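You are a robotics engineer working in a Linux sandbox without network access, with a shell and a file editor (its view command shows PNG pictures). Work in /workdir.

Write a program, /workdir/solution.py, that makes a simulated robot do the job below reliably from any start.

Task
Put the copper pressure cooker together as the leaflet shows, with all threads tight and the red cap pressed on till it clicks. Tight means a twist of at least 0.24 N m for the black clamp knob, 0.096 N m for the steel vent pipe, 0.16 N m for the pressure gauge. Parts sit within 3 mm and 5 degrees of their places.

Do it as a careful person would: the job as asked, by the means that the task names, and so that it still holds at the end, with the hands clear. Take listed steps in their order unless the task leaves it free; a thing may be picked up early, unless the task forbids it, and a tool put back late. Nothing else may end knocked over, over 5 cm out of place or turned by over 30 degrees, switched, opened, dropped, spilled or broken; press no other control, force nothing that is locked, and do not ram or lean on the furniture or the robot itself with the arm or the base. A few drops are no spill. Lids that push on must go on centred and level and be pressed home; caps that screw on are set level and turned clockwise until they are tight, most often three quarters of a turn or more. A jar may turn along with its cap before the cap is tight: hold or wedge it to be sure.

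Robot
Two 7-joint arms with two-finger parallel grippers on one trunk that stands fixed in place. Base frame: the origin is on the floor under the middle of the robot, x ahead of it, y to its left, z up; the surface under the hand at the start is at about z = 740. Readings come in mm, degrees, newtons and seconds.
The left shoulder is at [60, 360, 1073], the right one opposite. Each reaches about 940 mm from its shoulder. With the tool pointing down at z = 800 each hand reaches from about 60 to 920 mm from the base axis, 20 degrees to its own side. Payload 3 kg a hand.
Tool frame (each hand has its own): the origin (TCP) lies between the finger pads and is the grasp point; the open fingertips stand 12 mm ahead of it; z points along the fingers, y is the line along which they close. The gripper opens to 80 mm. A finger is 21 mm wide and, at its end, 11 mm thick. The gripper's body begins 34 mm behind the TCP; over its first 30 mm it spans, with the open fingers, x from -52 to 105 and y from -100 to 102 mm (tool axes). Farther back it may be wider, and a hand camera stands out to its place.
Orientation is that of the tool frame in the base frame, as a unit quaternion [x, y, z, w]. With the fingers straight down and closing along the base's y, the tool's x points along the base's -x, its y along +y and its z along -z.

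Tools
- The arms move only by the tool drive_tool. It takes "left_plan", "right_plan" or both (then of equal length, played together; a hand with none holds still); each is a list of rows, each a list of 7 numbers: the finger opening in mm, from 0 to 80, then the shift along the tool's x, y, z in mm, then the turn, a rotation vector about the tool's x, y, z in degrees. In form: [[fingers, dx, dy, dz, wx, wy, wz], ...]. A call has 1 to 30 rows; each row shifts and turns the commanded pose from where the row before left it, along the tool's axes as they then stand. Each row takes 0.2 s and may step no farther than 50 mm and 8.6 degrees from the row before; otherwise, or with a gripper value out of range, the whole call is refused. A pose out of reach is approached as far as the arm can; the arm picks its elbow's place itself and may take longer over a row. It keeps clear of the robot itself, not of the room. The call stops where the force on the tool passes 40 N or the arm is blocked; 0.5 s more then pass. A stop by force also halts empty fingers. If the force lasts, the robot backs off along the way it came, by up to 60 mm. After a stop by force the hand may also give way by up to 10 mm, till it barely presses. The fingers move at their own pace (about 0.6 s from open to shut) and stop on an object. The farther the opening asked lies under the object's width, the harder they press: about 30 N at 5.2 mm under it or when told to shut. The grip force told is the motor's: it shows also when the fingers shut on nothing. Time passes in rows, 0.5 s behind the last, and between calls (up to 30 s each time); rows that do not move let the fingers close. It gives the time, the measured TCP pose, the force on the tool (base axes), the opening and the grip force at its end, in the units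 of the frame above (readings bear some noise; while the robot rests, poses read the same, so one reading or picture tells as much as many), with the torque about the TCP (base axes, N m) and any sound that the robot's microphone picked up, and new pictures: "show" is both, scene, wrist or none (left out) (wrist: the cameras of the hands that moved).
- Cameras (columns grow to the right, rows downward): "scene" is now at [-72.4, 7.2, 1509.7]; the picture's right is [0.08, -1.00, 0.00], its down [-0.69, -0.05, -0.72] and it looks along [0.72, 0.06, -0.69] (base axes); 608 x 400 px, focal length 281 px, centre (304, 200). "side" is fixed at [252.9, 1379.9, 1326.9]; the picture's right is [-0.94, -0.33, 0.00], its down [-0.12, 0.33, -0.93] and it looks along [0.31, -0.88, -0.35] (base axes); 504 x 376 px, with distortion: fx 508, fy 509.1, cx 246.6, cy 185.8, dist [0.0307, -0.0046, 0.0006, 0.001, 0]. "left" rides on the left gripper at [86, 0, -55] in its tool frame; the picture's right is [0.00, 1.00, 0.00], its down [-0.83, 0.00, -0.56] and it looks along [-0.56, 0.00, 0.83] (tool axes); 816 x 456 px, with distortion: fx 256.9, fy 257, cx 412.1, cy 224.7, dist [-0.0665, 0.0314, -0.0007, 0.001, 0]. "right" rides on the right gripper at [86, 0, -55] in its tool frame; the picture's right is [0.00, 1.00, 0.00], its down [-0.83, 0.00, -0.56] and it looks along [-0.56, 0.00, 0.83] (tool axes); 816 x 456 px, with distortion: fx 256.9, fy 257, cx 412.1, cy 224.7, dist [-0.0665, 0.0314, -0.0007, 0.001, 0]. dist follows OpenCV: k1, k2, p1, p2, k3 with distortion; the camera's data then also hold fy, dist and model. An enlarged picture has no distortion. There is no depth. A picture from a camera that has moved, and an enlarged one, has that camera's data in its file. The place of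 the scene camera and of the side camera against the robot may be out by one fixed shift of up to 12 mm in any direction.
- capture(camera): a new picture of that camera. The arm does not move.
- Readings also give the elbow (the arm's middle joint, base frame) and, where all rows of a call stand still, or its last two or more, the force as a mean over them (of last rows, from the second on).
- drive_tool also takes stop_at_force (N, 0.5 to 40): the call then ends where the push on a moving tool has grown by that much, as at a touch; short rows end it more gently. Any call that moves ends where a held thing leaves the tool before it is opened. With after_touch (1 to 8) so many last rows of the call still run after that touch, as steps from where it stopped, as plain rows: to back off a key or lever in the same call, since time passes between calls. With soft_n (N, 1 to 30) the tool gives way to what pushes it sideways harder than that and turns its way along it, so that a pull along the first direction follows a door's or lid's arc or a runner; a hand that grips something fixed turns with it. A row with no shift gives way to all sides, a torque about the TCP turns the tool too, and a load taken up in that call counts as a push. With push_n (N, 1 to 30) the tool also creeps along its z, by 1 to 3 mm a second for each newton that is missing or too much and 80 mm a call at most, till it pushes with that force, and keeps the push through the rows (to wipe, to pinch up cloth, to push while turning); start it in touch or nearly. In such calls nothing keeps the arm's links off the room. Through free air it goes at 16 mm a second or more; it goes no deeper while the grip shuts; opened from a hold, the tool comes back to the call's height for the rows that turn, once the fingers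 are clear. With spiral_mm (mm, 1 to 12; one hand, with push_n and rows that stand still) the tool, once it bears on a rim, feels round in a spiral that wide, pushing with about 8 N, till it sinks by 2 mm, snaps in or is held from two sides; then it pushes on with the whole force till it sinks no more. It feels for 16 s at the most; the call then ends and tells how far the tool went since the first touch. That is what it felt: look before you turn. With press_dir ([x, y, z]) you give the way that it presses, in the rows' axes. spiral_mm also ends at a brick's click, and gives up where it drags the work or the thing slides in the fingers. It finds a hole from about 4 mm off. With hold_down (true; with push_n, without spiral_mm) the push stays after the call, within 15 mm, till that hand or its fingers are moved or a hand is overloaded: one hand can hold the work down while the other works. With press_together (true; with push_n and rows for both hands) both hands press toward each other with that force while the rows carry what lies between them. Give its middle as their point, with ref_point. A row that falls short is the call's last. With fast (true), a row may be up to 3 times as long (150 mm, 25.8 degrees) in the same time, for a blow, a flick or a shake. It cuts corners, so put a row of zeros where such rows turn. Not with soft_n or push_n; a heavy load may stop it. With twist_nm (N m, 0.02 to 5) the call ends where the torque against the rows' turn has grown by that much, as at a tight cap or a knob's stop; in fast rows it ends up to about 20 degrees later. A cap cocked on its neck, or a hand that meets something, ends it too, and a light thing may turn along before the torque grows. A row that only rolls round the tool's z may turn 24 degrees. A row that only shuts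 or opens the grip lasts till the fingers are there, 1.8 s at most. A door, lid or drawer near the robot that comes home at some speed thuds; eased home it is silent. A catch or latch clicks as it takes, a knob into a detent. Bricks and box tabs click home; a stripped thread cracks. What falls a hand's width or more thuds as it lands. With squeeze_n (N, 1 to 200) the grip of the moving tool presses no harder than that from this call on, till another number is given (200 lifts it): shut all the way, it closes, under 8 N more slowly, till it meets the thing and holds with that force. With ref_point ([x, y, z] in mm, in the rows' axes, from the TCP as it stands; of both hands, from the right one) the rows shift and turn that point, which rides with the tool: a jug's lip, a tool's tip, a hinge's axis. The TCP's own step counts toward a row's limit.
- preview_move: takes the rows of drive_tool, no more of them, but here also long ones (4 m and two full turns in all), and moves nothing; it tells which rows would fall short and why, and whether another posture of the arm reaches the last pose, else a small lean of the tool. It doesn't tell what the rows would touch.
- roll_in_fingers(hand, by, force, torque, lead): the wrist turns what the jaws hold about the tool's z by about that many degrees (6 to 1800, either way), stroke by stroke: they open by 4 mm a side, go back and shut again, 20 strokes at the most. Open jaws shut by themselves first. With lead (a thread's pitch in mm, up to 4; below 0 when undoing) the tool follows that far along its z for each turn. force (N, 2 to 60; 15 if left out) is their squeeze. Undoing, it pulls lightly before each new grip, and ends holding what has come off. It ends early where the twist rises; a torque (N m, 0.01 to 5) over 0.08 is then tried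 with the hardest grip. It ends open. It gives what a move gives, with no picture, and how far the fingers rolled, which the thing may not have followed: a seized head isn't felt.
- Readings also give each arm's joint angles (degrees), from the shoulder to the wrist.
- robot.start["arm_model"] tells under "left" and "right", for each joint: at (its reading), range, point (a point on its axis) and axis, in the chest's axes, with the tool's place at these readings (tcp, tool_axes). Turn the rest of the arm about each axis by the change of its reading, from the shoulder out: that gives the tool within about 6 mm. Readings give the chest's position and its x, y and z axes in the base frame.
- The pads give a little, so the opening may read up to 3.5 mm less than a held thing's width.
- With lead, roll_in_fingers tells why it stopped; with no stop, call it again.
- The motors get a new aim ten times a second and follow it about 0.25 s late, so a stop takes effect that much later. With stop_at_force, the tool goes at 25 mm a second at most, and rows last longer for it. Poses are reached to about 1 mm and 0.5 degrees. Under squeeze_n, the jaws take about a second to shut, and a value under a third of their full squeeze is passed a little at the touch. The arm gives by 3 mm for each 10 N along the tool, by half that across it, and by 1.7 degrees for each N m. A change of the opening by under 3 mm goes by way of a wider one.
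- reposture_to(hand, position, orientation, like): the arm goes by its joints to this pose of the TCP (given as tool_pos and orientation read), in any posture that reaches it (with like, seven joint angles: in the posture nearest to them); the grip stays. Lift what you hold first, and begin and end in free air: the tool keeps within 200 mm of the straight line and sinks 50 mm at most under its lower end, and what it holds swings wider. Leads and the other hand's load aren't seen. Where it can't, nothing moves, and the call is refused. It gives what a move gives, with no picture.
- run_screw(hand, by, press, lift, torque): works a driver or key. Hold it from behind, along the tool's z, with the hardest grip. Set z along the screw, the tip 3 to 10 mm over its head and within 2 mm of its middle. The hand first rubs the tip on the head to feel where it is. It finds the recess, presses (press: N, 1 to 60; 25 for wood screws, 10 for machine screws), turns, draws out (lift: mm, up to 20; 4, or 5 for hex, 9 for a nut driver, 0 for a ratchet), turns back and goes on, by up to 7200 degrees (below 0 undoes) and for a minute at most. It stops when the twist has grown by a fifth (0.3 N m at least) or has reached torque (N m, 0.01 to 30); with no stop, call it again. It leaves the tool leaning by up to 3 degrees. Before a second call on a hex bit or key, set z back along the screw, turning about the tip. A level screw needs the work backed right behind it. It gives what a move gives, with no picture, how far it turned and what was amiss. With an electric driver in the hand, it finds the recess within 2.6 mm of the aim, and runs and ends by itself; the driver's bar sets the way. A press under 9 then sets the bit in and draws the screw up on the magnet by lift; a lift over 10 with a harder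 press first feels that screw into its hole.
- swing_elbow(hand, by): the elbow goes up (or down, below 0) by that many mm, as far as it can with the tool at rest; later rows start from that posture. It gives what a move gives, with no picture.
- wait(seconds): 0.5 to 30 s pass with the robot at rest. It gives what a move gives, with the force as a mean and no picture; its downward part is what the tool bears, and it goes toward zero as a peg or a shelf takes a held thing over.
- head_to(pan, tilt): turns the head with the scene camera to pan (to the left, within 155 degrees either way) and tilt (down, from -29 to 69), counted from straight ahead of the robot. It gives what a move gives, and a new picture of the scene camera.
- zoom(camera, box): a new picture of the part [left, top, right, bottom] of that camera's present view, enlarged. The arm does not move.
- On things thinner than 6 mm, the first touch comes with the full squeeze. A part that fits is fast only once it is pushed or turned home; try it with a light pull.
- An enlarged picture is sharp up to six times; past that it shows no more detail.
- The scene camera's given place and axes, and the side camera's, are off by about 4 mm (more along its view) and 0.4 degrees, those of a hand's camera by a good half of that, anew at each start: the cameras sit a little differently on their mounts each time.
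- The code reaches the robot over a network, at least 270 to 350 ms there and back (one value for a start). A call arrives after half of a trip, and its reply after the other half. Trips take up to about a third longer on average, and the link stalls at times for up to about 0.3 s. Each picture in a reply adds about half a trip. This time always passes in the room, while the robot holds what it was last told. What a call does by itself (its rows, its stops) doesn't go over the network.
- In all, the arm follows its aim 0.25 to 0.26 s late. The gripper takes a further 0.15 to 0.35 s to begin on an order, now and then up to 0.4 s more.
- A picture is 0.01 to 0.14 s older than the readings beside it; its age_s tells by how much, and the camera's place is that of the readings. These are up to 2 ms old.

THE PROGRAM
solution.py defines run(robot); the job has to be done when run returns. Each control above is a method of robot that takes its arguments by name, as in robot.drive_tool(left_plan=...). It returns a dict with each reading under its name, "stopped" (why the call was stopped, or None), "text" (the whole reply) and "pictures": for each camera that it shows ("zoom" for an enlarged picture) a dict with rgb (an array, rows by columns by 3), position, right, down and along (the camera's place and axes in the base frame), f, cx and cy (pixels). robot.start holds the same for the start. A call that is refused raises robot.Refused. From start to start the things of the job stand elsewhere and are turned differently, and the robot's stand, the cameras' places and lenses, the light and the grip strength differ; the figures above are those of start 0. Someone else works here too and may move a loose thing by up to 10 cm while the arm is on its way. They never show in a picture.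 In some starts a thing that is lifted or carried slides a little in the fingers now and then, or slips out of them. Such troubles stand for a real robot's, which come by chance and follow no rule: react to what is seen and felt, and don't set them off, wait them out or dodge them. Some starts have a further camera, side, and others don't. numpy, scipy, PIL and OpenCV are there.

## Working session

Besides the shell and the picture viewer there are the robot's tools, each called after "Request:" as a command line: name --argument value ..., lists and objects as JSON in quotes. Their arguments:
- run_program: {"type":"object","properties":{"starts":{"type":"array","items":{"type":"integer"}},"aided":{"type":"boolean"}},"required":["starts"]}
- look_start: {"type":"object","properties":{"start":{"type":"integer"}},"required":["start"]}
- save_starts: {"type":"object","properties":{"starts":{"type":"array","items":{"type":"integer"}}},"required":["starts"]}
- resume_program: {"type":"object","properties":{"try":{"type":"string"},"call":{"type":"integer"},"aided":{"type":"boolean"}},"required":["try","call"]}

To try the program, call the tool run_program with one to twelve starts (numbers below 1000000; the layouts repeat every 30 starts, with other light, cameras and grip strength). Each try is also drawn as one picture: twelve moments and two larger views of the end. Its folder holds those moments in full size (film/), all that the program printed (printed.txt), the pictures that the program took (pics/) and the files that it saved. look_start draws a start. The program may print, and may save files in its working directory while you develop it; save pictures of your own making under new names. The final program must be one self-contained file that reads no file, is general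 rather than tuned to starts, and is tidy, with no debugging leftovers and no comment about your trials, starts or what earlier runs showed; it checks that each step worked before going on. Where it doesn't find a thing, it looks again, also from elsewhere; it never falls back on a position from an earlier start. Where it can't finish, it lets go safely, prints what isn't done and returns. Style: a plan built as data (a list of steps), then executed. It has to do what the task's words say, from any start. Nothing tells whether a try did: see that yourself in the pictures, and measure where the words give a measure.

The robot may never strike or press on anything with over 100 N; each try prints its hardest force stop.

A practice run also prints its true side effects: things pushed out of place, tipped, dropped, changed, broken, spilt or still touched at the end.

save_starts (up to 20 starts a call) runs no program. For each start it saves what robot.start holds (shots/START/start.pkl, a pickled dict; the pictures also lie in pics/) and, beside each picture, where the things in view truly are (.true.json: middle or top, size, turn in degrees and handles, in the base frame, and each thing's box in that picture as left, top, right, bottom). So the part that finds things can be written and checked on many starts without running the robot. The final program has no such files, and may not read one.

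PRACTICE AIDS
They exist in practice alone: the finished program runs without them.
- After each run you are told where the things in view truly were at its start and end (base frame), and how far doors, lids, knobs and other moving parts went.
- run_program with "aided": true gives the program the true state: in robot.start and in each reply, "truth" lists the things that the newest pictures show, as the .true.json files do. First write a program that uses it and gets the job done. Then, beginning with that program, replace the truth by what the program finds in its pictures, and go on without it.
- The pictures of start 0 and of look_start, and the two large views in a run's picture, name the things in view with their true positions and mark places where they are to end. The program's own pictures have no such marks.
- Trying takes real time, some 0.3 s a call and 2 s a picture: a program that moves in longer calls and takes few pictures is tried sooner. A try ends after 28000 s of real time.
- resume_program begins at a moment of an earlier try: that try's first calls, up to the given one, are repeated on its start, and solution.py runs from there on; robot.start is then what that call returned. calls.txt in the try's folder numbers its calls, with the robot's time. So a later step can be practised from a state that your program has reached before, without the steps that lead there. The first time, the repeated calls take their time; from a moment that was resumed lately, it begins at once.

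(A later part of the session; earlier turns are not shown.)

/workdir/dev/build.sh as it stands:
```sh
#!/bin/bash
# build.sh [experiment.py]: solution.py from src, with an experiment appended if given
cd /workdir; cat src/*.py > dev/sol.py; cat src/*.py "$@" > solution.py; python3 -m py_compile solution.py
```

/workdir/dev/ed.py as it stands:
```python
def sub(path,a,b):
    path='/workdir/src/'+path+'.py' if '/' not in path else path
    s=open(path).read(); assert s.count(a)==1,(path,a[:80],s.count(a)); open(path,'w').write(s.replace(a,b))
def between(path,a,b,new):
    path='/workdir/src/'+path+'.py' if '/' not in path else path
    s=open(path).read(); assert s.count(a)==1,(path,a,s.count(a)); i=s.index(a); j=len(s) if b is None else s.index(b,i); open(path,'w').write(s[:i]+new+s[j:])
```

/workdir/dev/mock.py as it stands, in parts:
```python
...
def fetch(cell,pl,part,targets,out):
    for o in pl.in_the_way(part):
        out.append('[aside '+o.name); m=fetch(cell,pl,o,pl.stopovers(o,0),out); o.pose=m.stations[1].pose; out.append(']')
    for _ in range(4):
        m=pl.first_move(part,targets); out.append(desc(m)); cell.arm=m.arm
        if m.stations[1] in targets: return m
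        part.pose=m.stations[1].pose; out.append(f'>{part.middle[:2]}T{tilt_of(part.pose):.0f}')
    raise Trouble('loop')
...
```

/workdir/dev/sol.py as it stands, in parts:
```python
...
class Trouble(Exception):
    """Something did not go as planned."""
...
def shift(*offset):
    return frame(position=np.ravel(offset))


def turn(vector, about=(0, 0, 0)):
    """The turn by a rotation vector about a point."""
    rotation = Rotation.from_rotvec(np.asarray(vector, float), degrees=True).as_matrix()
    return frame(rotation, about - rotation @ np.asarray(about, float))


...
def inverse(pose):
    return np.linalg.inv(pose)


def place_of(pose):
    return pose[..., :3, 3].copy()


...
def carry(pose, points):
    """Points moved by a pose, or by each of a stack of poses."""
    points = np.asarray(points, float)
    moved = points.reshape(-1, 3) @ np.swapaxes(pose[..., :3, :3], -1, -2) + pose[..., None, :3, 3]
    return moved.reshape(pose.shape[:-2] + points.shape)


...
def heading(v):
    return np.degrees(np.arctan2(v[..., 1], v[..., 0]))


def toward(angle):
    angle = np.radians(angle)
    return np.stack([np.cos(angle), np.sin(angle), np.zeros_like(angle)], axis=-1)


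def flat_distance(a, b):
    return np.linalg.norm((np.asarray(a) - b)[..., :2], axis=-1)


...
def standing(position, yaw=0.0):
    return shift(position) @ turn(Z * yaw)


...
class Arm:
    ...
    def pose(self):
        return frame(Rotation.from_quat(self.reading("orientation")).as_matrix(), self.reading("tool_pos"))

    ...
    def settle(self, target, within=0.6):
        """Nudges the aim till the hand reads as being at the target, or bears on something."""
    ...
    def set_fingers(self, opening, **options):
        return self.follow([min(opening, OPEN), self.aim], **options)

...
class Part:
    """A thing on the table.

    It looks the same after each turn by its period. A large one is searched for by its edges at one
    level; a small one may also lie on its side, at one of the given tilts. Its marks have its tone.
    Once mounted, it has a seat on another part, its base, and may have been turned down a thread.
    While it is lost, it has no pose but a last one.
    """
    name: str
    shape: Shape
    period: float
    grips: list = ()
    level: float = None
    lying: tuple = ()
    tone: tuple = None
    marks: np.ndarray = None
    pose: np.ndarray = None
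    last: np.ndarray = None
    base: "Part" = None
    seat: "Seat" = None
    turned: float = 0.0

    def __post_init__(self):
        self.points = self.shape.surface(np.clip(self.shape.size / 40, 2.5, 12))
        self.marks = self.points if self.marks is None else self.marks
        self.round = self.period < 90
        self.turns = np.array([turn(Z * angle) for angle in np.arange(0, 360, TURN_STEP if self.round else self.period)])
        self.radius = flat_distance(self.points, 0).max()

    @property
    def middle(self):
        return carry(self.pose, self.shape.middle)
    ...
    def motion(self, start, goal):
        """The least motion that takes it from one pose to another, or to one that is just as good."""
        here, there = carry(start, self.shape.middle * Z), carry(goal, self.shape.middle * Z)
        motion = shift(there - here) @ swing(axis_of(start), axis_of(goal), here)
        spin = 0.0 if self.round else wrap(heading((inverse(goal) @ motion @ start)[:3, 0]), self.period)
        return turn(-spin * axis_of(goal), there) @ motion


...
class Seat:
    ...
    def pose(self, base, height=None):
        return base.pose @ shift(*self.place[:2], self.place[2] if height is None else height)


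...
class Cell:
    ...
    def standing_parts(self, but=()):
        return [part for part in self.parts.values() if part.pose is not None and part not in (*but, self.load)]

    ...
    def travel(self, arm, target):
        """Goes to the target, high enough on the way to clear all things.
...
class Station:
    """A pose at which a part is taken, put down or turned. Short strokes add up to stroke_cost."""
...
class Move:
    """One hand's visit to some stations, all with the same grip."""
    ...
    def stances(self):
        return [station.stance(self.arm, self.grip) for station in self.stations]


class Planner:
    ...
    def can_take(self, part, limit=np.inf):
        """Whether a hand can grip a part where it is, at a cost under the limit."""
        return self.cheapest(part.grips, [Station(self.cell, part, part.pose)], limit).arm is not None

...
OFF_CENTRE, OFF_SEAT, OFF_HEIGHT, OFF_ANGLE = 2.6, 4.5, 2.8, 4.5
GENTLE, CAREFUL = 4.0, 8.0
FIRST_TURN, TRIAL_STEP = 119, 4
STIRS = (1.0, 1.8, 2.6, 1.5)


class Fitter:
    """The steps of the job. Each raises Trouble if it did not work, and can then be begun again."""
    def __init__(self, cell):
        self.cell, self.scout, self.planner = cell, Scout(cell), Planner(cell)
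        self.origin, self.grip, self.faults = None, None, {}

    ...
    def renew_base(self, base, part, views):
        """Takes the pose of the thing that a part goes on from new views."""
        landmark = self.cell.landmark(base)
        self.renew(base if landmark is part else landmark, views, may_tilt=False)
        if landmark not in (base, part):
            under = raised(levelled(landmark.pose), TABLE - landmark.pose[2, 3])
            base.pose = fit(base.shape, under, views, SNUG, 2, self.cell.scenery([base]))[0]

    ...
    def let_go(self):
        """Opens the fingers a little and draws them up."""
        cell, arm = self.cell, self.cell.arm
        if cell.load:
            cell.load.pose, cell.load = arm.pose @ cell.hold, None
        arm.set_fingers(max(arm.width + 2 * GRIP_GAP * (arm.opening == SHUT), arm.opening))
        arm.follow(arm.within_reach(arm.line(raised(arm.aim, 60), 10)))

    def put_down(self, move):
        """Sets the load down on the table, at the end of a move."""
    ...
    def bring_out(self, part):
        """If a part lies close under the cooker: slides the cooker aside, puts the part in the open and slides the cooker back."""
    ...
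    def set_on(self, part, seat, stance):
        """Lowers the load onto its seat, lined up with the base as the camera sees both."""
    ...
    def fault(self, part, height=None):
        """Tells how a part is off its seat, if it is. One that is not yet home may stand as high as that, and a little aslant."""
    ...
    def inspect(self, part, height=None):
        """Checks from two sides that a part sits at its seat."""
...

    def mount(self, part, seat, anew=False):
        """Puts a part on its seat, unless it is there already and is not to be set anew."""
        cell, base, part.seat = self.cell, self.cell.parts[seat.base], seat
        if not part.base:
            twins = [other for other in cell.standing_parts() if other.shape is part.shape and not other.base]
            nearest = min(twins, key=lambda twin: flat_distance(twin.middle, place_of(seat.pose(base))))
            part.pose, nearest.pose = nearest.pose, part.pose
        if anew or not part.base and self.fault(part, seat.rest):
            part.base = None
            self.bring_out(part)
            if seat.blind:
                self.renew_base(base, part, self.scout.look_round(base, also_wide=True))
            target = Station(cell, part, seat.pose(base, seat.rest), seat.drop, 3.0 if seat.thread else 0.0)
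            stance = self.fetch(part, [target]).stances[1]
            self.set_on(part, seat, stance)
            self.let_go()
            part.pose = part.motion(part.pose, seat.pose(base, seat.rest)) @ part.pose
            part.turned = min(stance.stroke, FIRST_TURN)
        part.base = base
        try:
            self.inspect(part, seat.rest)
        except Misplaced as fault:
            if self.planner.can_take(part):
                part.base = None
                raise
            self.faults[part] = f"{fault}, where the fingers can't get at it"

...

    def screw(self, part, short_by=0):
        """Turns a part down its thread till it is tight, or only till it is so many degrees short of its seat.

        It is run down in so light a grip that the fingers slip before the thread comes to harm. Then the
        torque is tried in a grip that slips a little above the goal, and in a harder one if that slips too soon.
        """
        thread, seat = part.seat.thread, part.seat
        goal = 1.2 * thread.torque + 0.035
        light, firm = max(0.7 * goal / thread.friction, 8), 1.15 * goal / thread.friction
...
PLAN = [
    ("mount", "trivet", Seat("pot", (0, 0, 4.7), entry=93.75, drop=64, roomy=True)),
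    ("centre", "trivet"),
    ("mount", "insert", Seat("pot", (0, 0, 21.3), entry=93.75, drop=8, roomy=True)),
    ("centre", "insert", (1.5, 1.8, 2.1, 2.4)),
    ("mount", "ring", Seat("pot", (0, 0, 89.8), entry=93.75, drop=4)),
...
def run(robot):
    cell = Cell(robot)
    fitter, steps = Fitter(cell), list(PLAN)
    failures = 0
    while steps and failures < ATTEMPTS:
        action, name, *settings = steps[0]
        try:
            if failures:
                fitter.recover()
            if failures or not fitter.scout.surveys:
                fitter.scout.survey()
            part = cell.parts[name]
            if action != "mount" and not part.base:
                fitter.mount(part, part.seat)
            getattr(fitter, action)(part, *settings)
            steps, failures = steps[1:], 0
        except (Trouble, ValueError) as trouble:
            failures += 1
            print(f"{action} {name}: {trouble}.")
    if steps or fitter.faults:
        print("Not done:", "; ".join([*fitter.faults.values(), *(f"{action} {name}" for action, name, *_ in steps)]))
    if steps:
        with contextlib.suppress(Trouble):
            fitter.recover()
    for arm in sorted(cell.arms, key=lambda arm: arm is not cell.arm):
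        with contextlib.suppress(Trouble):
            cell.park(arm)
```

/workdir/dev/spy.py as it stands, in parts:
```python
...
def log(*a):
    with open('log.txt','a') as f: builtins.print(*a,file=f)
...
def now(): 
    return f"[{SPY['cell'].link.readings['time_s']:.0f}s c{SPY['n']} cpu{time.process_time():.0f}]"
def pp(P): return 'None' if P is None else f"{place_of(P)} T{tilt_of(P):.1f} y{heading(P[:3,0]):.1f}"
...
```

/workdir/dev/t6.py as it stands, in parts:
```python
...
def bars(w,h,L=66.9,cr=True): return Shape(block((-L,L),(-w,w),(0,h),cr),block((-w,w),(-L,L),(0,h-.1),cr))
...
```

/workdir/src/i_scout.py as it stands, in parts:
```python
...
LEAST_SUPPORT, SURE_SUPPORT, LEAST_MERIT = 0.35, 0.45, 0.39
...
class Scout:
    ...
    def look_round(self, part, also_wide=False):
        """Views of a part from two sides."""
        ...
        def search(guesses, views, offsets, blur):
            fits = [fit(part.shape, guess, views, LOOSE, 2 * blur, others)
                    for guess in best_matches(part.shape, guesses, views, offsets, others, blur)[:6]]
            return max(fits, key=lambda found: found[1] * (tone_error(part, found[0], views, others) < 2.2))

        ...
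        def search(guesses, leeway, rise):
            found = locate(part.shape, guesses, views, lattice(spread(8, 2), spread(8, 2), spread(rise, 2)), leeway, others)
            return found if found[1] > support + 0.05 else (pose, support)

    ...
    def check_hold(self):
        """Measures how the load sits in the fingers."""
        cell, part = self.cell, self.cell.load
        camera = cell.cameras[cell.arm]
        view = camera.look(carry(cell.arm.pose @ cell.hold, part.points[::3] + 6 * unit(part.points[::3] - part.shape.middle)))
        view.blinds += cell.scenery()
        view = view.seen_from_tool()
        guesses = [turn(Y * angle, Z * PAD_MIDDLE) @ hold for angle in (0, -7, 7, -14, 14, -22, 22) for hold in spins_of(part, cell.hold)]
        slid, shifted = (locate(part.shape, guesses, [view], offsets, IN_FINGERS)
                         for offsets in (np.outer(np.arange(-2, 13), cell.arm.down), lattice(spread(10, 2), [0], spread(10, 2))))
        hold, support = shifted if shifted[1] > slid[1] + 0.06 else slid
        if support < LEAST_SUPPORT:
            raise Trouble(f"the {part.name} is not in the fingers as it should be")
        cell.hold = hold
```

```bash
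cd /workdir; grep -h "heard" runs/0[34]*/log.txt | grep -o "heard: [a-z, ]*" | sort | uniq -c; python - <<'EOF'
import re,glob,collections
D=collections.defaultdict(list)
for f in sorted(glob.glob('runs/038_*/log.txt')+glob.glob('runs/041_*/log.txt')):
    cur=None;k=0
    for l in open(f):
        if 'SCREW' in l: cur=l.split('SCREW ')[1].strip()
        m=re.search(r'torque (\S+) gf(\S+) goal (\S+) turned (\d+) (.*) F',l)
        if m and float(m[1])>=float(m[3]): D[cur].append(f.split('start')[1].split('/')[0]+': '+m[5].replace('0.','.'))
for k in D: print(k,' | '.join(D[k]),'\n')
EOF
```

```text
     42 heard: snap
     13 heard: thud
      1 heard: thud, thud
      1 heard: thud, thud, thud, thud
first knob 80: .13 .17 .21 .14 .19 .26 .21 .24 .38 .38 | 80: .36 .24 .36 .26 .26 .23 .18 .12 .32 .43 | 81: .17 .03 .30 .41 | 81: .22 .13 .16 .46 .44 | 82: .11 .18 .31 .32 .41 | 82: .23 .20 .12 .13 .39 .48 | 83: .03 .35 .37 | 83: .06 .11 .46 .32 | 84: .31 .25 .19 .20 .11 .05 .34 .31 | 84: .47 .35 | 85: .30 .17 .10 .33 .31 .36 | 85: .24 .26 .19 .13 .14 .43 .48 | 86: .19 .24 .21 .07 .07 .32 .23 .37 .42 | 86: .42 .41 | 87: .20 .21 .14 .05 .18 .32 .37 | 87: -.03 .30 .36 | 88: .11 .11 .12 .09 .02 .19 .22 .32 .27 .43 | 88: -.01 .37 .31 | 60: .41 .47 | 60: .02 .47 .50 | 61: .23 .23 .29 .27 .31 .33 .26 .16 .27 .38 | 61: .13 .30 .41 | 62: .17 .28 .39 | 62: .05 .22 .50 | 63: .25 .21 .09 .37 .33 | 63: .27 .22 .15 .16 .37 .34 | 64: .22 .25 .29 .18 .23 .09 .12 .24 .22 .42 .30 | 64: .08 .32 .30 .30 .26 .18 .10 .10 -.06 .40 .33 | 65: .40 .37 | 65: -.12 .34 .40 | 66: .41 .33 | 66: .40 .38 | 67: .18 .14 .14 .06 .01 .31 .36 | 67: .34 .28 .26 .07 .11 .21 .44 | 68: .32 .30 .19 .24 .12 .05 .20 .34 .42 | 68: .37 .35 | 89: .30 .23 .15 .09 .28 .48 | 89: .17 -.00 .13 .00 .26 .54 

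second knob 80: .25 .36 .39 | 81: .19 .12 .31 .37 | 82: .28 .18 .15 .06 .27 .35 .21 .29 .32 .49 | 83: .12 .06 .28 .27 .39 | 84: .15 .13 -.02 .28 .24 .27 .31 .47 | 85: .21 .20 .20 .26 .30 .18 .12 -.03 .35 .47 | 86: .33 .35 | 87: .39 .32 | 88: .18 .13 -.11 .29 .39 | 60: .21 .25 .22 .15 .13 .23 .13 .30 .34 .34 | 61: .34 .23 .23 .18 .09 .38 .41 | 62: .21 .13 .09 .28 .29 .43 | 63: .03 .25 .31 .47 | 64: .37 .45 | 65: .24 .27 .27 .35 .32 | 66: .14 .22 .36 .30 | 67: .15 .09 .09 .20 .20 .19 .22 .34 .41 | 68: .08 .06 .33 .35 | 89: .15 .20 .32 .41 

vent pipe 80: -.01 -.04 .09 .15 .18 | 81: .10 .10 .07 .05 .01 -.05 -.03 -.06 .02 .16 .18 | 82: .19 .25 | 83: .13 .19 | 84: -.04 -.00 .17 .16 | 85: -.06 .07 .11 .12 .30 | 86: -.08 .12 .16 .24 | 87: -.12 .08 .14 .27 | 88: .08 .04 .02 .06 -.08 .00 .15 .20 | 60: .10 .23 | 61: .08 .06 .07 .07 -.03 .00 .05 .15 .10 .17 .20 | 62: -.09 .03 .13 .22 | 63: .15 .12 .06 .04 .05 -.01 -.04 .06 .13 .19 | 64: .10 .14 .18 | 65: .35 | 66: .08 .06 .01 .03 .04 .10 .10 .17 .19 | 67: .17 .18 | 68: .30 .16 | 89: .02 .08 -.04 -.01 -.05 -.03 .09 .09 .18 .14 

gauge 80: .22 .17 .22 .28 | 81: .12 .22 .20 .27 | 82: .20 .14 .19 .22 .23 .24 | 83: .28 .29 | 84: .13 .21 .28 | 85: .26 .25 | 86: .18 .26 .23 | 87: .18 .18 .21 .08 .18 .28 | 88: .21 .24 .20 .22 .24 | 60: .28 .25 | 61: .26 .29 | 62: .27 .24 | 63: .20 .23 .24 | 64: .13 .26 .33 | 65: .19 .15 .18 .29 | 66: .20 .21 .25 | 67: .17 .12 .21 .16 .21 .26 | 68: .13 .20 .31 | 89: .12 .28 .23 
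```

```bash
cd /workdir/dev; cat > /tmp/e.py <<'EOF'
from ed import *
between('k_fitter','    def mount(self, part, seat, anew=False):','    def screw(self, part, short_by=0):','''    def is_set(self, part):
        """Whether a part is on its seat, or next to it where the fingers can't get at it."""
        near = np.linalg.norm(place_of(part.pose) - place_of(part.seat.pose(self.cell.parts[part.seat.base]))) < 14
        return not self.fault(part, part.seat.rest) or near and not self.planner.can_take(part)

    def mount(self, part, seat, anew=False):
        """Puts a part on its seat, unless it is there already and is not to be set anew."""
        cell, base, part.seat = self.cell, self.cell.parts[seat.base], seat
        if not part.base:
            twins = [other for other in cell.standing_parts() if other.shape is part.shape and not other.base]
            nearest = min(twins, key=lambda twin: flat_distance(twin.middle, place_of(seat.pose(base))))
            part.pose, nearest.pose = nearest.pose, part.pose
        if anew or not (part.base or self.is_set(part)):
            part.base = None
            self.bring_out(part)
            if seat.blind:
                self.renew_base(base, part, self.scout.look_round(base, also_wide=True))
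            target = Station(cell, part, seat.pose(base, seat.rest), seat.drop, 3.0 if seat.thread else 0.0)
            stance = self.fetch(part, [target]).stances[1]
            self.set_on(part, seat, stance)
            self.let_go()
            part.pose = part.motion(part.pose, seat.pose(base, seat.rest)) @ part.pose
            part.turned = min(stance.stroke, FIRST_TURN)
        part.base, part.flaw = base, None
        try:
            self.inspect(part, seat.rest)
        except Misplaced as fault:
            if self.planner.can_take(part):
                part.base = None
                raise
            part.flaw = f"{fault}, where the fingers can't get at it"

    def nudge(self, cross, pusher):
        """Pushes a cross to the middle of its seat with the foot of a tall part, set into the corner between two bars."""
        cell, seat = self.cell, cross.seat.pose(cross.base)
        goal = standing(place_of(seat), heading(cross.pose[:3, 0]))
        miss = carry(inverse(goal), cross.middle) * [1, 1, 0]

        def foot(back, height=0):
            return goal @ shift(np.sign(miss) * (IN_CORNER + back) + Z * (OVER_FLOOR + height))

        def hand(back, height=0):
            return pusher.motion(move.stances[1].hand @ cell.hold, foot(back, height)) @ move.stances[1].hand

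        run_up = np.abs(miss) + 3.5
        move = self.fetch(pusher, [Station(cell, pusher, foot(run_up))])
        cell.travel(move.arm, hand(run_up, 110))
        self.scout.check_hold()
        for back, height, step in ((run_up, 12, 5), (run_up, 0, 2), (1, 0, 1), (0, 0, 1), (3, 0, 1)):
            if move.arm.move(hand(back, height), step, stop_at_force=CAREFUL)["stopped"]:
                raise Trouble(f"the {pusher.name} met something in the {cross.base.name}")
            move.arm.settle(hand(back, height), 0.5)
        cross.pose = goal
        self.put_down(Move(move.cost, move.arm, move.grip, move.stations[::-1]))

    def centre(self, part, limits, pusher=None):
        """Brings a part nearer to the middle of its roomy seat, once for each of the limits that it is off by."""

        def offset():
            return flat_distance(part.middle, place_of(part.seat.pose(part.base)))

        for limit in limits:
            if offset() > limit:
                if pusher:
                    self.nudge(part, self.cell.parts[pusher])
                self.mount(part, part.seat, anew=not pusher and self.planner.can_take(part))
        if offset() > OFF_CENTRE:
            part.flaw = f"the {part.name} lies {offset():.1f} mm off the middle"

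''')
sub('k_fitter','self.origin, self.grip, self.faults = None, None, {}','self.origin = self.grip = None')
sub('k_fitter','STIRS = (1.0, 1.8, 2.6, 1.5)\n','STIRS = (1.0, 1.8, 2.6, 1.5)\nIN_CORNER, OVER_FLOOR = 10.7, 10.5\n')
sub('f_parts','''    turned: float = 0.0

    def __post''','''    turned: float = 0.0
    flaw: str = None

    def __post''')
sub('f_parts','''    Once mounted, it has a seat on another part, its base, and may have been turned down a thread.
''','''    Once mounted, it has a seat on another part, its base; it may have been turned down a thread, or have a flaw that can't be mended.
''')
sub('l_plan','("centre", "trivet"),','("centre", "trivet", (2.2, 2.2, 2.5), "gauge"),')
between('l_plan','    if steps or fitter.faults:','    if steps:\n        with','''    undone = [part.flaw for part in cell.parts.values() if part.flaw] + [f"{action} {name}" for action, name, *_ in steps]
    if undone:
        print("Not done:", "; ".join(undone))
''')
sub('i_scout','''        if support < LEAST_SUPPORT:
            raise Trouble(f"the {part.name} is not in the fingers''','''        if support < LEAST_SUPPORT or cell.arm.width < 0.5:
            raise Trouble(f"the {part.name} is not in the fingers''')
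EOF
PYTHONPATH=. python /tmp/e.py; cat > nudge.py <<'EOF'

# ---- dev: the trivet is let go off the middle; only the first steps
import re as _re
_rng=np.random.default_rng(int(_re.search(r'start(\d+)',os.getcwd())[1]) if 'start' in os.getcwd() else None)
_so=Fitter.set_on
def _off(self,part,seat,stance):
    _so(self,part,seat,stance)
    if part.name=='trivet':
        arm=self.cell.arm; high=_rng.random()<0.5; d=_rng.uniform(3,7.5)*toward(_rng.uniform(0,360))
        arm.move(shift(d+Z*(70*high))@turn(Z*_rng.uniform(-25,25)*high,place_of(arm.aim))@arm.aim,4); log('FORCED OFF',d,high)
        if high:
            arm.set_fingers(arm.width+12); arm.set_fingers(0.0); raise Trouble('forced slip')
Fitter.set_on=_off
_nu=Fitter.nudge
def _nudge(self,cross,pusher):
    log(now(),'NUDGE',pp(cross.pose))
    try: _nu(self,cross,pusher)
    except Trouble as e: log(now(),'  TROUBLE',e); raise
Fitter.nudge=_nudge
del PLAN[2:]
EOF
cd ..; dev/build.sh dev/spy.py dev/nudge.py; cat dev/mock.py | head -50
```

```text
import sys,json,time,glob; sys.path.insert(0,'/workdir/dev')
from data import *
np.set_printoptions(precision=0)
class R:
    class Refused(Exception): pass
    def __init__(s,n): s.start=pickle.load(open(f'/workdir/shots/{n}/start.pkl','rb'))
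NAMES={'pot':'pot','trivet':'trivet','insert':'insert','ring':'ring','lid':'lid','weight':'weight','pipe':'vent pipe','cap':'cap','gauge':'gauge'}
def setup(n):
    cell=Cell(R(n)); T=json.load(open(f'/workdir/shots/{n}/pics/000_scene.true.json'))['things']; kn=['first knob','second knob']
    for t in T:
        k=t['name'].split()[-1]; nm=kn.pop(0) if k=='knob' else NAMES.get(k)
        if not nm: continue
        p=cell.parts[nm]; P=turn(Z*t['yaw'])@turn(Y*t['tilt']); P=shift(t['centre']-carry(P,p.shape.middle*Z))@P
        P[2,3]+=max(0,740-carry(P,p.points)[:,2].min()) if t['tilt'] else t['foot_top_z'][0]-P[2,3]
        p.pose=P
    pot=cell.parts['pot'].pose; cell.parts['board'].pose=shift(-147,0,0)@pot; cell.parts['leaflet'].pose=shift(pot[0,3]+268,pot[1,3],740)
    x=pot[0,3]; cell.table_top=Prism([(x-215,-620),(x+400,-620),(x+400,620),(x-215,620)],739,900); cell.arm=cell.arms[0]
    return cell
def lean(H): return round(180-float(tilt_of(H)))
def desc(m): return m.arm.name[0]+'/'.join(str(lean(s.hand))+(f'd{s.drop:.0f}' if s.drop else '')+(f's{s.stroke:.0f}' if s.stroke else '') for s in m.stances)+f'({m.cost:.0f})'
def fetch(cell,pl,part,targets,out):
    for o in pl.in_the_way(part):
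        out.append('[aside '+o.name); m=fetch(cell,pl,o,pl.stopovers(o,0),out); o.pose=m.stations[1].pose; out.append(']')
    for _ in range(4):
        m=pl.first_move(part,targets); out.append(desc(m)); cell.arm=m.arm
        if m.stations[1] in targets: return m
        part.pose=m.stations[1].pose; out.append(f'>{part.middle[:2]}T{tilt_of(part.pose):.0f}')
    raise Trouble('loop')
def play(cell):
    pl=Planner(cell); out=[]; seen=set()
    for action,name,*s in PLAN:
        part=cell.parts[name]
        try:
            if action=='mount':
                out.append('|'+name[:3]); seat=s[0]; base=cell.parts[seat.base]
                twins=[o for o in cell.standing_parts() if o.shape is part.shape and not o.base]
                nr=min(twins,key=lambda t:flat_distance(t.middle,place_of(seat.pose(base)))); part.pose,nr.pose=nr.pose,part.pose
                try: fetch(cell,pl,part,[Station(cell,part,seat.pose(base,seat.rest),seat.drop,3.0 if seat.thread else 0.0)],out)
                finally: part.pose=seat.pose(base); part.base,part.seat=base,seat
                cell.viewpoints(part)
            elif action=='screw' and name not in seen:
                seen.add(name); out.append('S'+desc(pl.visit(part,part.grips,part.pose,16)))
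            elif action=='press': out.append('P'+desc(pl.visit(part,fingertips_over(Z*20),part.pose)))
        except Trouble as e: out.append(f'!!{e}')
    return ' '.join(out)
if __name__=='__main__':
    for n in map(int,sys.argv[1:]):
        t=time.process_time(); c=setup(n); s=play(c); print(n,place_of(c.parts['pot'].pose)[:2],f'{time.process_time()-t:.0f}s',s,flush=True)
```

```bash
cd /workdir && ls && wc -l src/*.py && cat dev/nudge.py && cat src/l_plan.py
```

```text
__pycache__
dev
pics
runs
shots
solution.py
src
src_ctx8
start0
v
   137 src/a_geometry.py
   202 src/b_solids.py
   187 src/c_vision.py
   236 src/d_arm.py
    95 src/e_camera.py
   218 src/f_parts.py
   175 src/g_cell.py
    94 src/h_plan_view.py
   229 src/i_scout.py
   168 src/j_planner.py
   378 src/k_fitter.py
    63 src/l_plan.py
  2182 total

# ---- dev: the trivet is let go off the middle; only the first steps
import re as _re
_rng=np.random.default_rng(int(_re.search(r'start(\d+)',os.getcwd())[1]) if 'start' in os.getcwd() else None)
_so=Fitter.set_on
def _off(self,part,seat,stance):
    _so(self,part,seat,stance)
    if part.name=='trivet':
        arm=self.cell.arm; high=_rng.random()<0.5; d=_rng.uniform(3,7.5)*toward(_rng.uniform(0,360))
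        arm.move(shift(d+Z*(70*high))@turn(Z*_rng.uniform(-25,25)*high,place_of(arm.aim))@arm.aim,4); log('FORCED OFF',d,high)
        if high:
            arm.set_fingers(arm.width+12); arm.set_fingers(0.0); raise Trouble('forced slip')
Fitter.set_on=_off
_nu=Fitter.nudge
def _nudge(self,cross,pusher):
    log(now(),'NUDGE',pp(cross.pose))
    try: _nu(self,cross,pusher)
    except Trouble as e: log(now(),'  TROUBLE',e); raise
Fitter.nudge=_nudge
del PLAN[2:]


# ---------------------------------------------------------------------------------------------
# The job
# ---------------------------------------------------------------------------------------------

ATTEMPTS = 6
KNOB_THREAD = Thread(pitch=1.25, turn=2200, torque=0.24, friction=0.016)
PIPE_THREAD = Thread(pitch=1.0, turn=1080, torque=0.096, friction=0.008)
GAUGE_THREAD = Thread(pitch=1.5, turn=1080, torque=0.16, friction=0.0175)

PLAN = [
    ("mount", "trivet", Seat("pot", (0, 0, 4.7), entry=93.75, drop=64, roomy=True)),
    ("centre", "trivet", (2.2, 2.2, 2.5), "gauge"),
    ("mount", "insert", Seat("pot", (0, 0, 21.3), entry=93.75, drop=8, roomy=True)),
    ("centre", "insert", (1.5, 1.8, 2.1, 2.4)),
    ("mount", "ring", Seat("pot", (0, 0, 89.8), entry=93.75, drop=4)),
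    ("mount", "lid", Seat("pot", (0, 0, 94), entry=113, blind=True)),
    ("mount", "first knob", Seat("pot", (*STUDS[0], 104.7), entry=120, rest=113.4, thread=KNOB_THREAD)),
    ("screw", "first knob", 350),
    ("mount", "second knob", Seat("pot", (*STUDS[1], 104.7), entry=120, rest=113.4, thread=KNOB_THREAD)),
    ("screw", "second knob", 200),
    ("screw", "first knob"),
    ("screw", "second knob"),
    ("screw", "first knob"),
    ("mount", "vent pipe", Seat("lid", (*PIPE_POST, 19.9), entry=27.9, rest=23, thread=PIPE_THREAD)),
    ("screw", "vent pipe"),
    ("mount", "cap", Seat("lid", (*CAP_POST, 20.4), entry=27.3, rest=22)),
    ("press", "cap", (17, 21, 25)),
    ("mount", "gauge", Seat("lid", (*GAUGE_POST, 19.9), entry=28.7, rest=24.6, thread=GAUGE_THREAD)),
    ("screw", "gauge"),
    ("mount", "weight", Seat("lid", (*PIPE_POST, 37.4), entry=51.3)),
]


def run(robot):
    cell = Cell(robot)
    fitter, steps = Fitter(cell), list(PLAN)
    failures = 0
    while steps and failures < ATTEMPTS:
        action, name, *settings = steps[0]
        try:
            if failures:
                fitter.recover()
            if failures or not fitter.scout.surveys:
                fitter.scout.survey()
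            part = cell.parts[name]
            if action != "mount" and not part.base:
                fitter.mount(part, part.seat)
            getattr(fitter, action)(part, *settings)
            steps, failures = steps[1:], 0
        except (Trouble, ValueError) as trouble:
            failures += 1
            print(f"{action} {name}: {trouble}.")
    undone = [part.flaw for part in cell.parts.values() if part.flaw] + [f"{action} {name}" for action, name, *_ in steps]
    if undone:
        print("Not done:", "; ".join(undone))
    if steps:
        with contextlib.suppress(Trouble):
            fitter.recover()
    for arm in sorted(cell.arms, key=lambda arm: arm is not cell.arm):
        with contextlib.suppress(Trouble):
            cell.park(arm)
```

```bash
cd /workdir && cat src/k_fitter.py
```

```text
# ---------------------------------------------------------------------------------------------
# Handling the parts
# ---------------------------------------------------------------------------------------------

OFF_CENTRE, OFF_SEAT, OFF_HEIGHT, OFF_ANGLE = 2.6, 4.5, 2.8, 4.5
GENTLE, CAREFUL = 4.0, 8.0
FIRST_TURN, TRIAL_STEP = 119, 4
STIRS = (1.0, 1.8, 2.6, 1.5)
IN_CORNER, OVER_FLOOR = 10.7, 10.5


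class Fitter:
    """The steps of the job. Each raises Trouble if it did not work, and can then be begun again."""

    def __init__(self, cell):
        self.cell, self.scout, self.planner = cell, Scout(cell), Planner(cell)
        self.origin = self.grip = None

    def approach(self, part, move, hand):
        """Brings the hand down to a pose at a part, following the part as it is seen; gives the pose reached."""
        cell, arm, self.grip = self.cell, move.arm, move.grip
        cell.use(arm)
        cell.travel(arm, raised(hand, 110))
        views = []
        for height in (45, 12):
            views.append(self.scout.look_at(part))
            hand = self.renew(part, views) @ hand
            arm.opening = move.grip.opening
            if arm.move(raised(hand, height), 5, stop_at_force=CAREFUL)["stopped"]:
                raise Trouble(f"the hand met something over the {part.name}")
        arm.settle(raised(hand, 12))
        touched = arm.lower(12, 2, CAREFUL)
        if place_of(arm.pose)[2] > hand[2, 3] + (3 if touched else 5):
            raise Trouble(f"the hand met something beside the {part.name}")
        if not touched:
            arm.settle(hand)
        return hand

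    def renew(self, part, views, may_tilt=True):
        """Takes a part's pose from new views and gives the motion from the old one."""
        try:
            pose = self.scout.track(part, views, may_tilt)
        except Trouble:
            if part.small and not part.base:
                part.lose()
            raise
        motion = part.motion(part.pose, pose)
        self.cell.relocate(part, pose)
        return motion

    def renew_base(self, base, part, views):
        """Takes the pose of the thing that a part goes on from new views."""
        landmark = self.cell.landmark(base)
        self.renew(base if landmark is part else landmark, views, may_tilt=False)
        if landmark not in (base, part):
            under = raised(levelled(landmark.pose), TABLE - landmark.pose[2, 3])
            base.pose = fit(base.shape, under, views, SNUG, 2, self.cell.scenery([base]))[0]

    def shut(self, part, squeeze):
        arm = self.cell.arm
        arm.set_fingers(SHUT, squeeze_n=squeeze)
        if not max(self.grip.width - 6, 0.8) < arm.width < self.grip.width + 2.5:
            raise Trouble(f"the fingers shut to {arm.width:.0f} mm on the {part.name}")

    def take(self, part, move):
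        cell, arm = self.cell, move.arm
        self.approach(part, move, move.stances[0].hand)
        self.shut(part, FULL_SQUEEZE)
        part.pose = turn(Z * move.grip.skew, place_of(arm.pose)) @ part.pose
        cell.load, cell.hold, self.origin = part, inverse(arm.pose) @ part.pose, part.pose
        if arm.move(raised(arm.aim, 30), 5, stop_at_force=15)["stopped"]:
            self.let_go()
            part.lose()
            raise Trouble(f"the {part.name} does not come up")
        self.scout.check_hold()
        clear = cell.way_up(arm)
        if flat_distance(place_of(clear), place_of(arm.aim)) > 1 and arm.move(clear, 5, stop_at_force=CAREFUL)["stopped"]:
            raise Trouble(f"the {part.name} does not come out from under the pot")

    def let_go(self):
        """Opens the fingers a little and draws them up."""
        cell, arm = self.cell, self.cell.arm
        if cell.load:
            cell.load.pose, cell.load = arm.pose @ cell.hold, None
        arm.set_fingers(max(arm.width + 2 * GRIP_GAP * (arm.opening == SHUT), arm.opening))
        arm.follow(arm.within_reach(arm.line(raised(arm.aim, 60), 10)))

    def put_down(self, move):
        """Sets the load down on the table, at the end of a move."""
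        cell, arm, part = self.cell, self.cell.arm, self.cell.load
        pose, stance = move.stations[1].pose, move.stances[1]

        def hand(height):
            return part.motion(stance.hand @ cell.hold, raised(pose, stance.drop + height)) @ stance.hand

        cell.travel(arm, hand(25))
        self.scout.check_hold()
        arm.move(hand(12), 5, stop_at_force=CAREFUL)
        arm.lower(12 if stance.drop else 18, 1.5, GENTLE)
        self.let_go()
        if part.small:
            place = part.middle * [1, 1, 0] + Z * TABLE
            part.lose()
            self.scout.identify(place, [part])
            if part.pose is None:
                raise Trouble(f"the {part.name} is not where it was put down")

    def fetch(self, part, targets):
        """Takes a part up with a grip in which it can go to one of the targets, and gives that move."""
        for other in self.planner.in_the_way(part):
            self.put_aside(other)
        for _ in range(4):
            move = self.planner.first_move(part, targets)
            self.take(part, move)
            if move.stations[1] in targets:
                return move
            self.put_down(move)
        raise Trouble(f"the {part.name} can't be brought into a grip that suits")

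    def put_aside(self, part):
        self.put_down(self.fetch(part, self.planner.stopovers(part, 0)))

    def slide(self, move):
        """Slides the closed cooker over the table by the handle of its lid."""
        cell, arm, lid = self.cell, move.arm, self.cell.parts["lid"]
        if not arm:
            raise Trouble("no hand can slide the cooker back")
        goal, start = place_of(move.stations[1].pose), self.approach(lid, move, move.stances[0].hand)
        self.shut(lid, FULL_SQUEEZE)
        arm.move(shift((goal - place_of(lid.pose)) * [1, 1, 0]) @ arm.aim, 3, stop_at_force=25)
        cell.relocate(lid, shift((place_of(arm.pose) - place_of(start)) * [1, 1, 0]) @ lid.pose)
        self.let_go()
        self.renew_base(lid.base, None, self.scout.look_round(lid, also_wide=True))
        if flat_distance(place_of(lid.pose), goal) > 12:
            raise Trouble("the cooker did not slide all the way")

    def bring_out(self, part):
        """If a part lies close under the cooker: slides the cooker aside, puts the part in the open and slides the cooker back."""
        cell, aside = self.cell, self.planner.slide_away_from(part)
        if aside:
            cell.vacated = cell.parts["lid"].pose if cell.vacated is None else cell.vacated
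            self.slide(aside)
        if cell.vacated is not None:
            if flat_distance(part.middle, place_of(cell.vacated)) < 170:
                self.put_aside(part)
            self.slide(self.planner.slide_to(cell.vacated))
            cell.vacated = None

    def set_on(self, part, seat, stance):
        """Lowers the load onto its seat, lined up with the base as the camera sees both."""
        cell, arm, base = self.cell, self.cell.arm, self.cell.parts[seat.base]
        rest = (seat.rest or seat.place[2]) + stance.drop
        play = np.clip((seat.entry - rest) / 2, 1.8, 3.0 + stance.drop / 6)

        def hand(height):
            return part.motion(stance.hand @ cell.hold, seat.pose(base, height)) @ stance.hand

        def excess():
            return (inverse(base.pose) @ arm.pose @ cell.hold)[2, 3] - rest

        def sink():
            touched = arm.lower(excess() + 6 * (not stance.drop), np.clip(excess() / 25, 1, 2), GENTLE)
            if touched and seat.rest and not seat.thread:
                arm.hold_still(10, push_n=10, press_dir=arm.down)
            return touched

        for _ in range(2):
            cell.travel(arm, hand(seat.entry + 50))
            views = []
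            for height in (18, 4):
                if not seat.blind:
                    margin = (-part.radius - 12, part.radius + 12)
                    views += [self.scout.look(carry(seat.pose(base, seat.entry), lattice(margin, margin, (-15, 3)))), self.scout.look()]
                    self.renew_base(base, part, views)
                self.scout.check_hold()
                if arm.move(hand(seat.entry + height), 5, stop_at_force=CAREFUL)["stopped"]:
                    raise Trouble(f"the {part.name} met something over its place")
            arm.settle(hand(seat.entry + 4), 0.4)
            if seat.roomy:
                if arm.lower(excess() - 4, 2, GENTLE):
                    arm.move(raised(arm.aim, 3))
                arm.settle(hand(rest + excess()), 0.4)
            if not sink():
                if not stance.drop:
                    raise Trouble(f"the {part.name} finds nothing to rest on")
                return arm.settle(hand(rest), 0.4)
            if seat.thread:
                arm.wind(min(stance.stroke, FIRST_TURN), place_of(arm.pose @ cell.hold), push_n=5, press_dir=arm.down)
            for radius in STIRS:
                if excess() >= play:
                    arm.stir(radius, 0.7, place_of(arm.pose @ cell.hold))
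                    sink()
            if excess() < play or arm.move(raised(arm.aim, seat.entry + 45 - rest - excess()), 3, stop_at_force=CAREFUL)["stopped"]:
                return
        raise Trouble(f"the {part.name} does not go down onto its seat")

    def fault(self, part, height=None):
        """Tells how a part is off its seat, if it is. One that is not yet home may stand as high as that, and a little aslant."""
        base, home = self.cell.parts[part.seat.base], part.seat.place[2]
        level = np.clip((inverse(base.pose) @ part.pose)[2, 3], home, height or home)
        motion = part.motion(part.pose, part.seat.pose(base, level))
        miss, angle = carry(motion, part.middle) - part.middle, np.linalg.norm(turn_of(motion))
        if flat_distance(miss, 0) > OFF_SEAT or abs(miss[2]) > OFF_HEIGHT or angle > (2 * OFF_ANGLE if height else OFF_ANGLE):
            return f"the {part.name} is {np.linalg.norm(miss):.1f} mm and {angle:.1f} degrees off its place"

    def inspect(self, part, height=None):
        """Checks from two sides that a part sits at its seat."""
        views = self.scout.look_round(part, also_wide=True)
        self.renew_base(part.base, part, views)
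        try:
            part.pose = self.scout.track(part, views)
        except Trouble:
            part.lose()
            raise
        if self.fault(part, height):
            raise Misplaced(self.fault(part, height))

    def is_set(self, part):
        """Whether a part is on its seat, or next to it where the fingers can't get at it."""
        near = np.linalg.norm(place_of(part.pose) - place_of(part.seat.pose(self.cell.parts[part.seat.base]))) < 14
        return not self.fault(part, part.seat.rest) or near and not self.planner.can_take(part)

    def mount(self, part, seat, anew=False):
        """Puts a part on its seat, unless it is there already and is not to be set anew."""
        cell, base, part.seat = self.cell, self.cell.parts[seat.base], seat
        if not part.base:
            twins = [other for other in cell.standing_parts() if other.shape is part.shape and not other.base]
            nearest = min(twins, key=lambda twin: flat_distance(twin.middle, place_of(seat.pose(base))))
            part.pose, nearest.pose = nearest.pose, part.pose
        if anew or not (part.base or self.is_set(part)):
            part.base = None
            self.bring_out(part)
            if seat.blind:
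                self.renew_base(base, part, self.scout.look_round(base, also_wide=True))
            target = Station(cell, part, seat.pose(base, seat.rest), seat.drop, 3.0 if seat.thread else 0.0)
            stance = self.fetch(part, [target]).stances[1]
            self.set_on(part, seat, stance)
            self.let_go()
            part.pose = part.motion(part.pose, seat.pose(base, seat.rest)) @ part.pose
            part.turned = min(stance.stroke, FIRST_TURN)
        part.base, part.flaw = base, None
        try:
            self.inspect(part, seat.rest)
        except Misplaced as fault:
            if self.planner.can_take(part):
                part.base = None
                raise
            part.flaw = f"{fault}, where the fingers can't get at it"

    def nudge(self, cross, pusher):
        """Pushes a cross to the middle of its seat with the foot of a tall part, set into the corner between two bars."""
        cell, seat = self.cell, cross.seat.pose(cross.base)
        goal = standing(place_of(seat), heading(cross.pose[:3, 0]))
        miss = carry(inverse(goal), cross.middle) * [1, 1, 0]

        def foot(back, height=0):
            return goal @ shift(np.sign(miss) * (IN_CORNER + back) + Z * (OVER_FLOOR + height))

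        def hand(back, height=0):
            return pusher.motion(move.stances[1].hand @ cell.hold, foot(back, height)) @ move.stances[1].hand

        run_up = np.abs(miss) + 3.5
        move = self.fetch(pusher, [Station(cell, pusher, foot(run_up))])
        cell.travel(move.arm, hand(run_up, 110))
        self.scout.check_hold()
        for back, height, step in ((run_up, 12, 5), (run_up, 0, 2), (1, 0, 1), (0, 0, 1), (3, 0, 1)):
            if move.arm.move(hand(back, height), step, stop_at_force=CAREFUL)["stopped"]:
                raise Trouble(f"the {pusher.name} met something in the {cross.base.name}")
            move.arm.settle(hand(back, height), 0.5)
        cross.pose = goal
        self.put_down(Move(move.cost, move.arm, move.grip, move.stations[::-1]))

    def centre(self, part, limits, pusher=None):
        """Brings a part nearer to the middle of its roomy seat, once for each of the limits that it is off by."""

        def offset():
            return flat_distance(part.middle, place_of(part.seat.pose(part.base)))

        for limit in limits:
            if offset() > limit:
                if pusher:
                    self.nudge(part, self.cell.parts[pusher])
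                self.mount(part, part.seat, anew=not pusher and self.planner.can_take(part))
        if offset() > OFF_CENTRE:
            part.flaw = f"the {part.name} lies {offset():.1f} mm off the middle"

    def screw(self, part, short_by=0):
        """Turns a part down its thread till it is tight, or only till it is so many degrees short of its seat.

        It is run down in so light a grip that the fingers slip before the thread comes to harm. Then the
        torque is tried in a grip that slips a little above the goal, and in a harder one if that slips too soon.
        """
        thread, seat = part.seat.thread, part.seat
        goal = 1.2 * thread.torque + 0.035
        light, firm = max(0.7 * goal / thread.friction, 8), 1.15 * goal / thread.friction
        move = self.planner.visit(part, part.grips, seat.pose(part.base), stroke_cost=16)
        arm, stance = move.arm, move.stances[0]
        start = self.approach(part, move, part.motion(move.stations[0].pose, levelled(part.pose)) @ stance.hand)
        start = inverse(part.pose) @ start

        def height():
            return part.pose[2, 3] - seat.pose(part.base)[2, 3]

        def go_back(angle):
            arm.set_fingers(move.grip.opening)
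            arm.wind(-angle, place_of(part.pose))
            arm.settle(part.pose @ start, 0.9)

        def run_down(total):
            for angle in np.diff(steps_up_to(total, total / (stance.stroke - 1)), prepend=0):
                lead = np.clip(height(), 0, thread.pitch * angle / 360)
                self.shut(part, light)
                arm.follow([raised(arm.aim, -max(lead, 0.5))])
                arm.wind(angle, place_of(part.pose))
                part.turned, part.pose = part.turned + angle, raised(part.pose, -lead)
                go_back(angle)

        part.turned = min(part.turned, thread.turn - 360 * (height() - 1.8) / thread.pitch)
        if part.turned < thread.turn - short_by:
            run_down(thread.turn - short_by - part.turned + 20)
        if short_by:
            self.let_go()
            return self.inspect(part, seat.place[2] + thread.pitch * short_by / 360)
        for _ in range(8):
            self.shut(part, firm)
            turned, torque = self.try_torque(part, goal)
            if torque >= goal:
                self.let_go()
                return self.inspect(part)
            go_back(turned)
            if torque < 0.5 * goal:
                run_down(200)
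            else:
                firm *= 1.18
        raise Trouble(f"the {part.name} does not get tight")

    def try_torque(self, part, goal):
        """Turns in small steps till the torque reaches the goal or stays low.

        Gives the turn, and the highest mean of two readings in a row.
        """
        arm, torques, highest = self.cell.arm, [], 0.0
        while len(torques) < SHORTEST_STROKE // TRIAL_STEP and highest < goal and (len(torques) < 5 or highest > 0.3 * goal):
            arm.follow([turn(-Z * TRIAL_STEP, place_of(part.pose)) @ arm.aim])
            torques.append(arm.torque_about(place_of(part.pose)))
            highest = max(highest, sum(torques[-2:]) / 2)
        return TRIAL_STEP * len(torques), highest

    def press(self, part, forces):
        """Presses a part home with the shut fingers, harder each time, till it has clicked."""
        move = self.planner.visit(part, fingertips_over(Z * (part.shape.box[1, 2] + 4)), part.pose)
        arm = move.arm
        hand = self.approach(part, move, move.stances[0].hand)
        for force in forces:
            arm.lower(14, 1, GENTLE)
            arm.hold_still(10, push_n=force, press_dir=arm.down)
            arm.move(hand, 3)
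            if [sound for sound in self.cell.link.sounds if sound in ("snap", "pop")][-1:] == ["snap"]:
                self.let_go()
                part.pose = part.motion(part.pose, part.seat.pose(part.base)) @ part.pose
                return self.inspect(part)
        raise Trouble(f"the {part.name} has not clicked")

    def recover(self):
        """Frees the hand after some trouble, and takes back its load unless that is stuck. The last grip falls out of favour."""
        cell, arm, part = self.cell, self.cell.arm, self.cell.load
        if not arm:
            return
        if self.grip:
            self.grip.cost += 1.5
        if part and arm.width > 1.5 and not arm.follow(arm.within_reach(arm.line(raised(arm.aim, 30), 5)), stop_at_force=15)["stopped"]:
            cell.travel(arm, raised(self.origin @ inverse(cell.hold), 40))
            arm.lower(50, 2, GENTLE)
        self.let_go()
        if part:
            part.lose()
```

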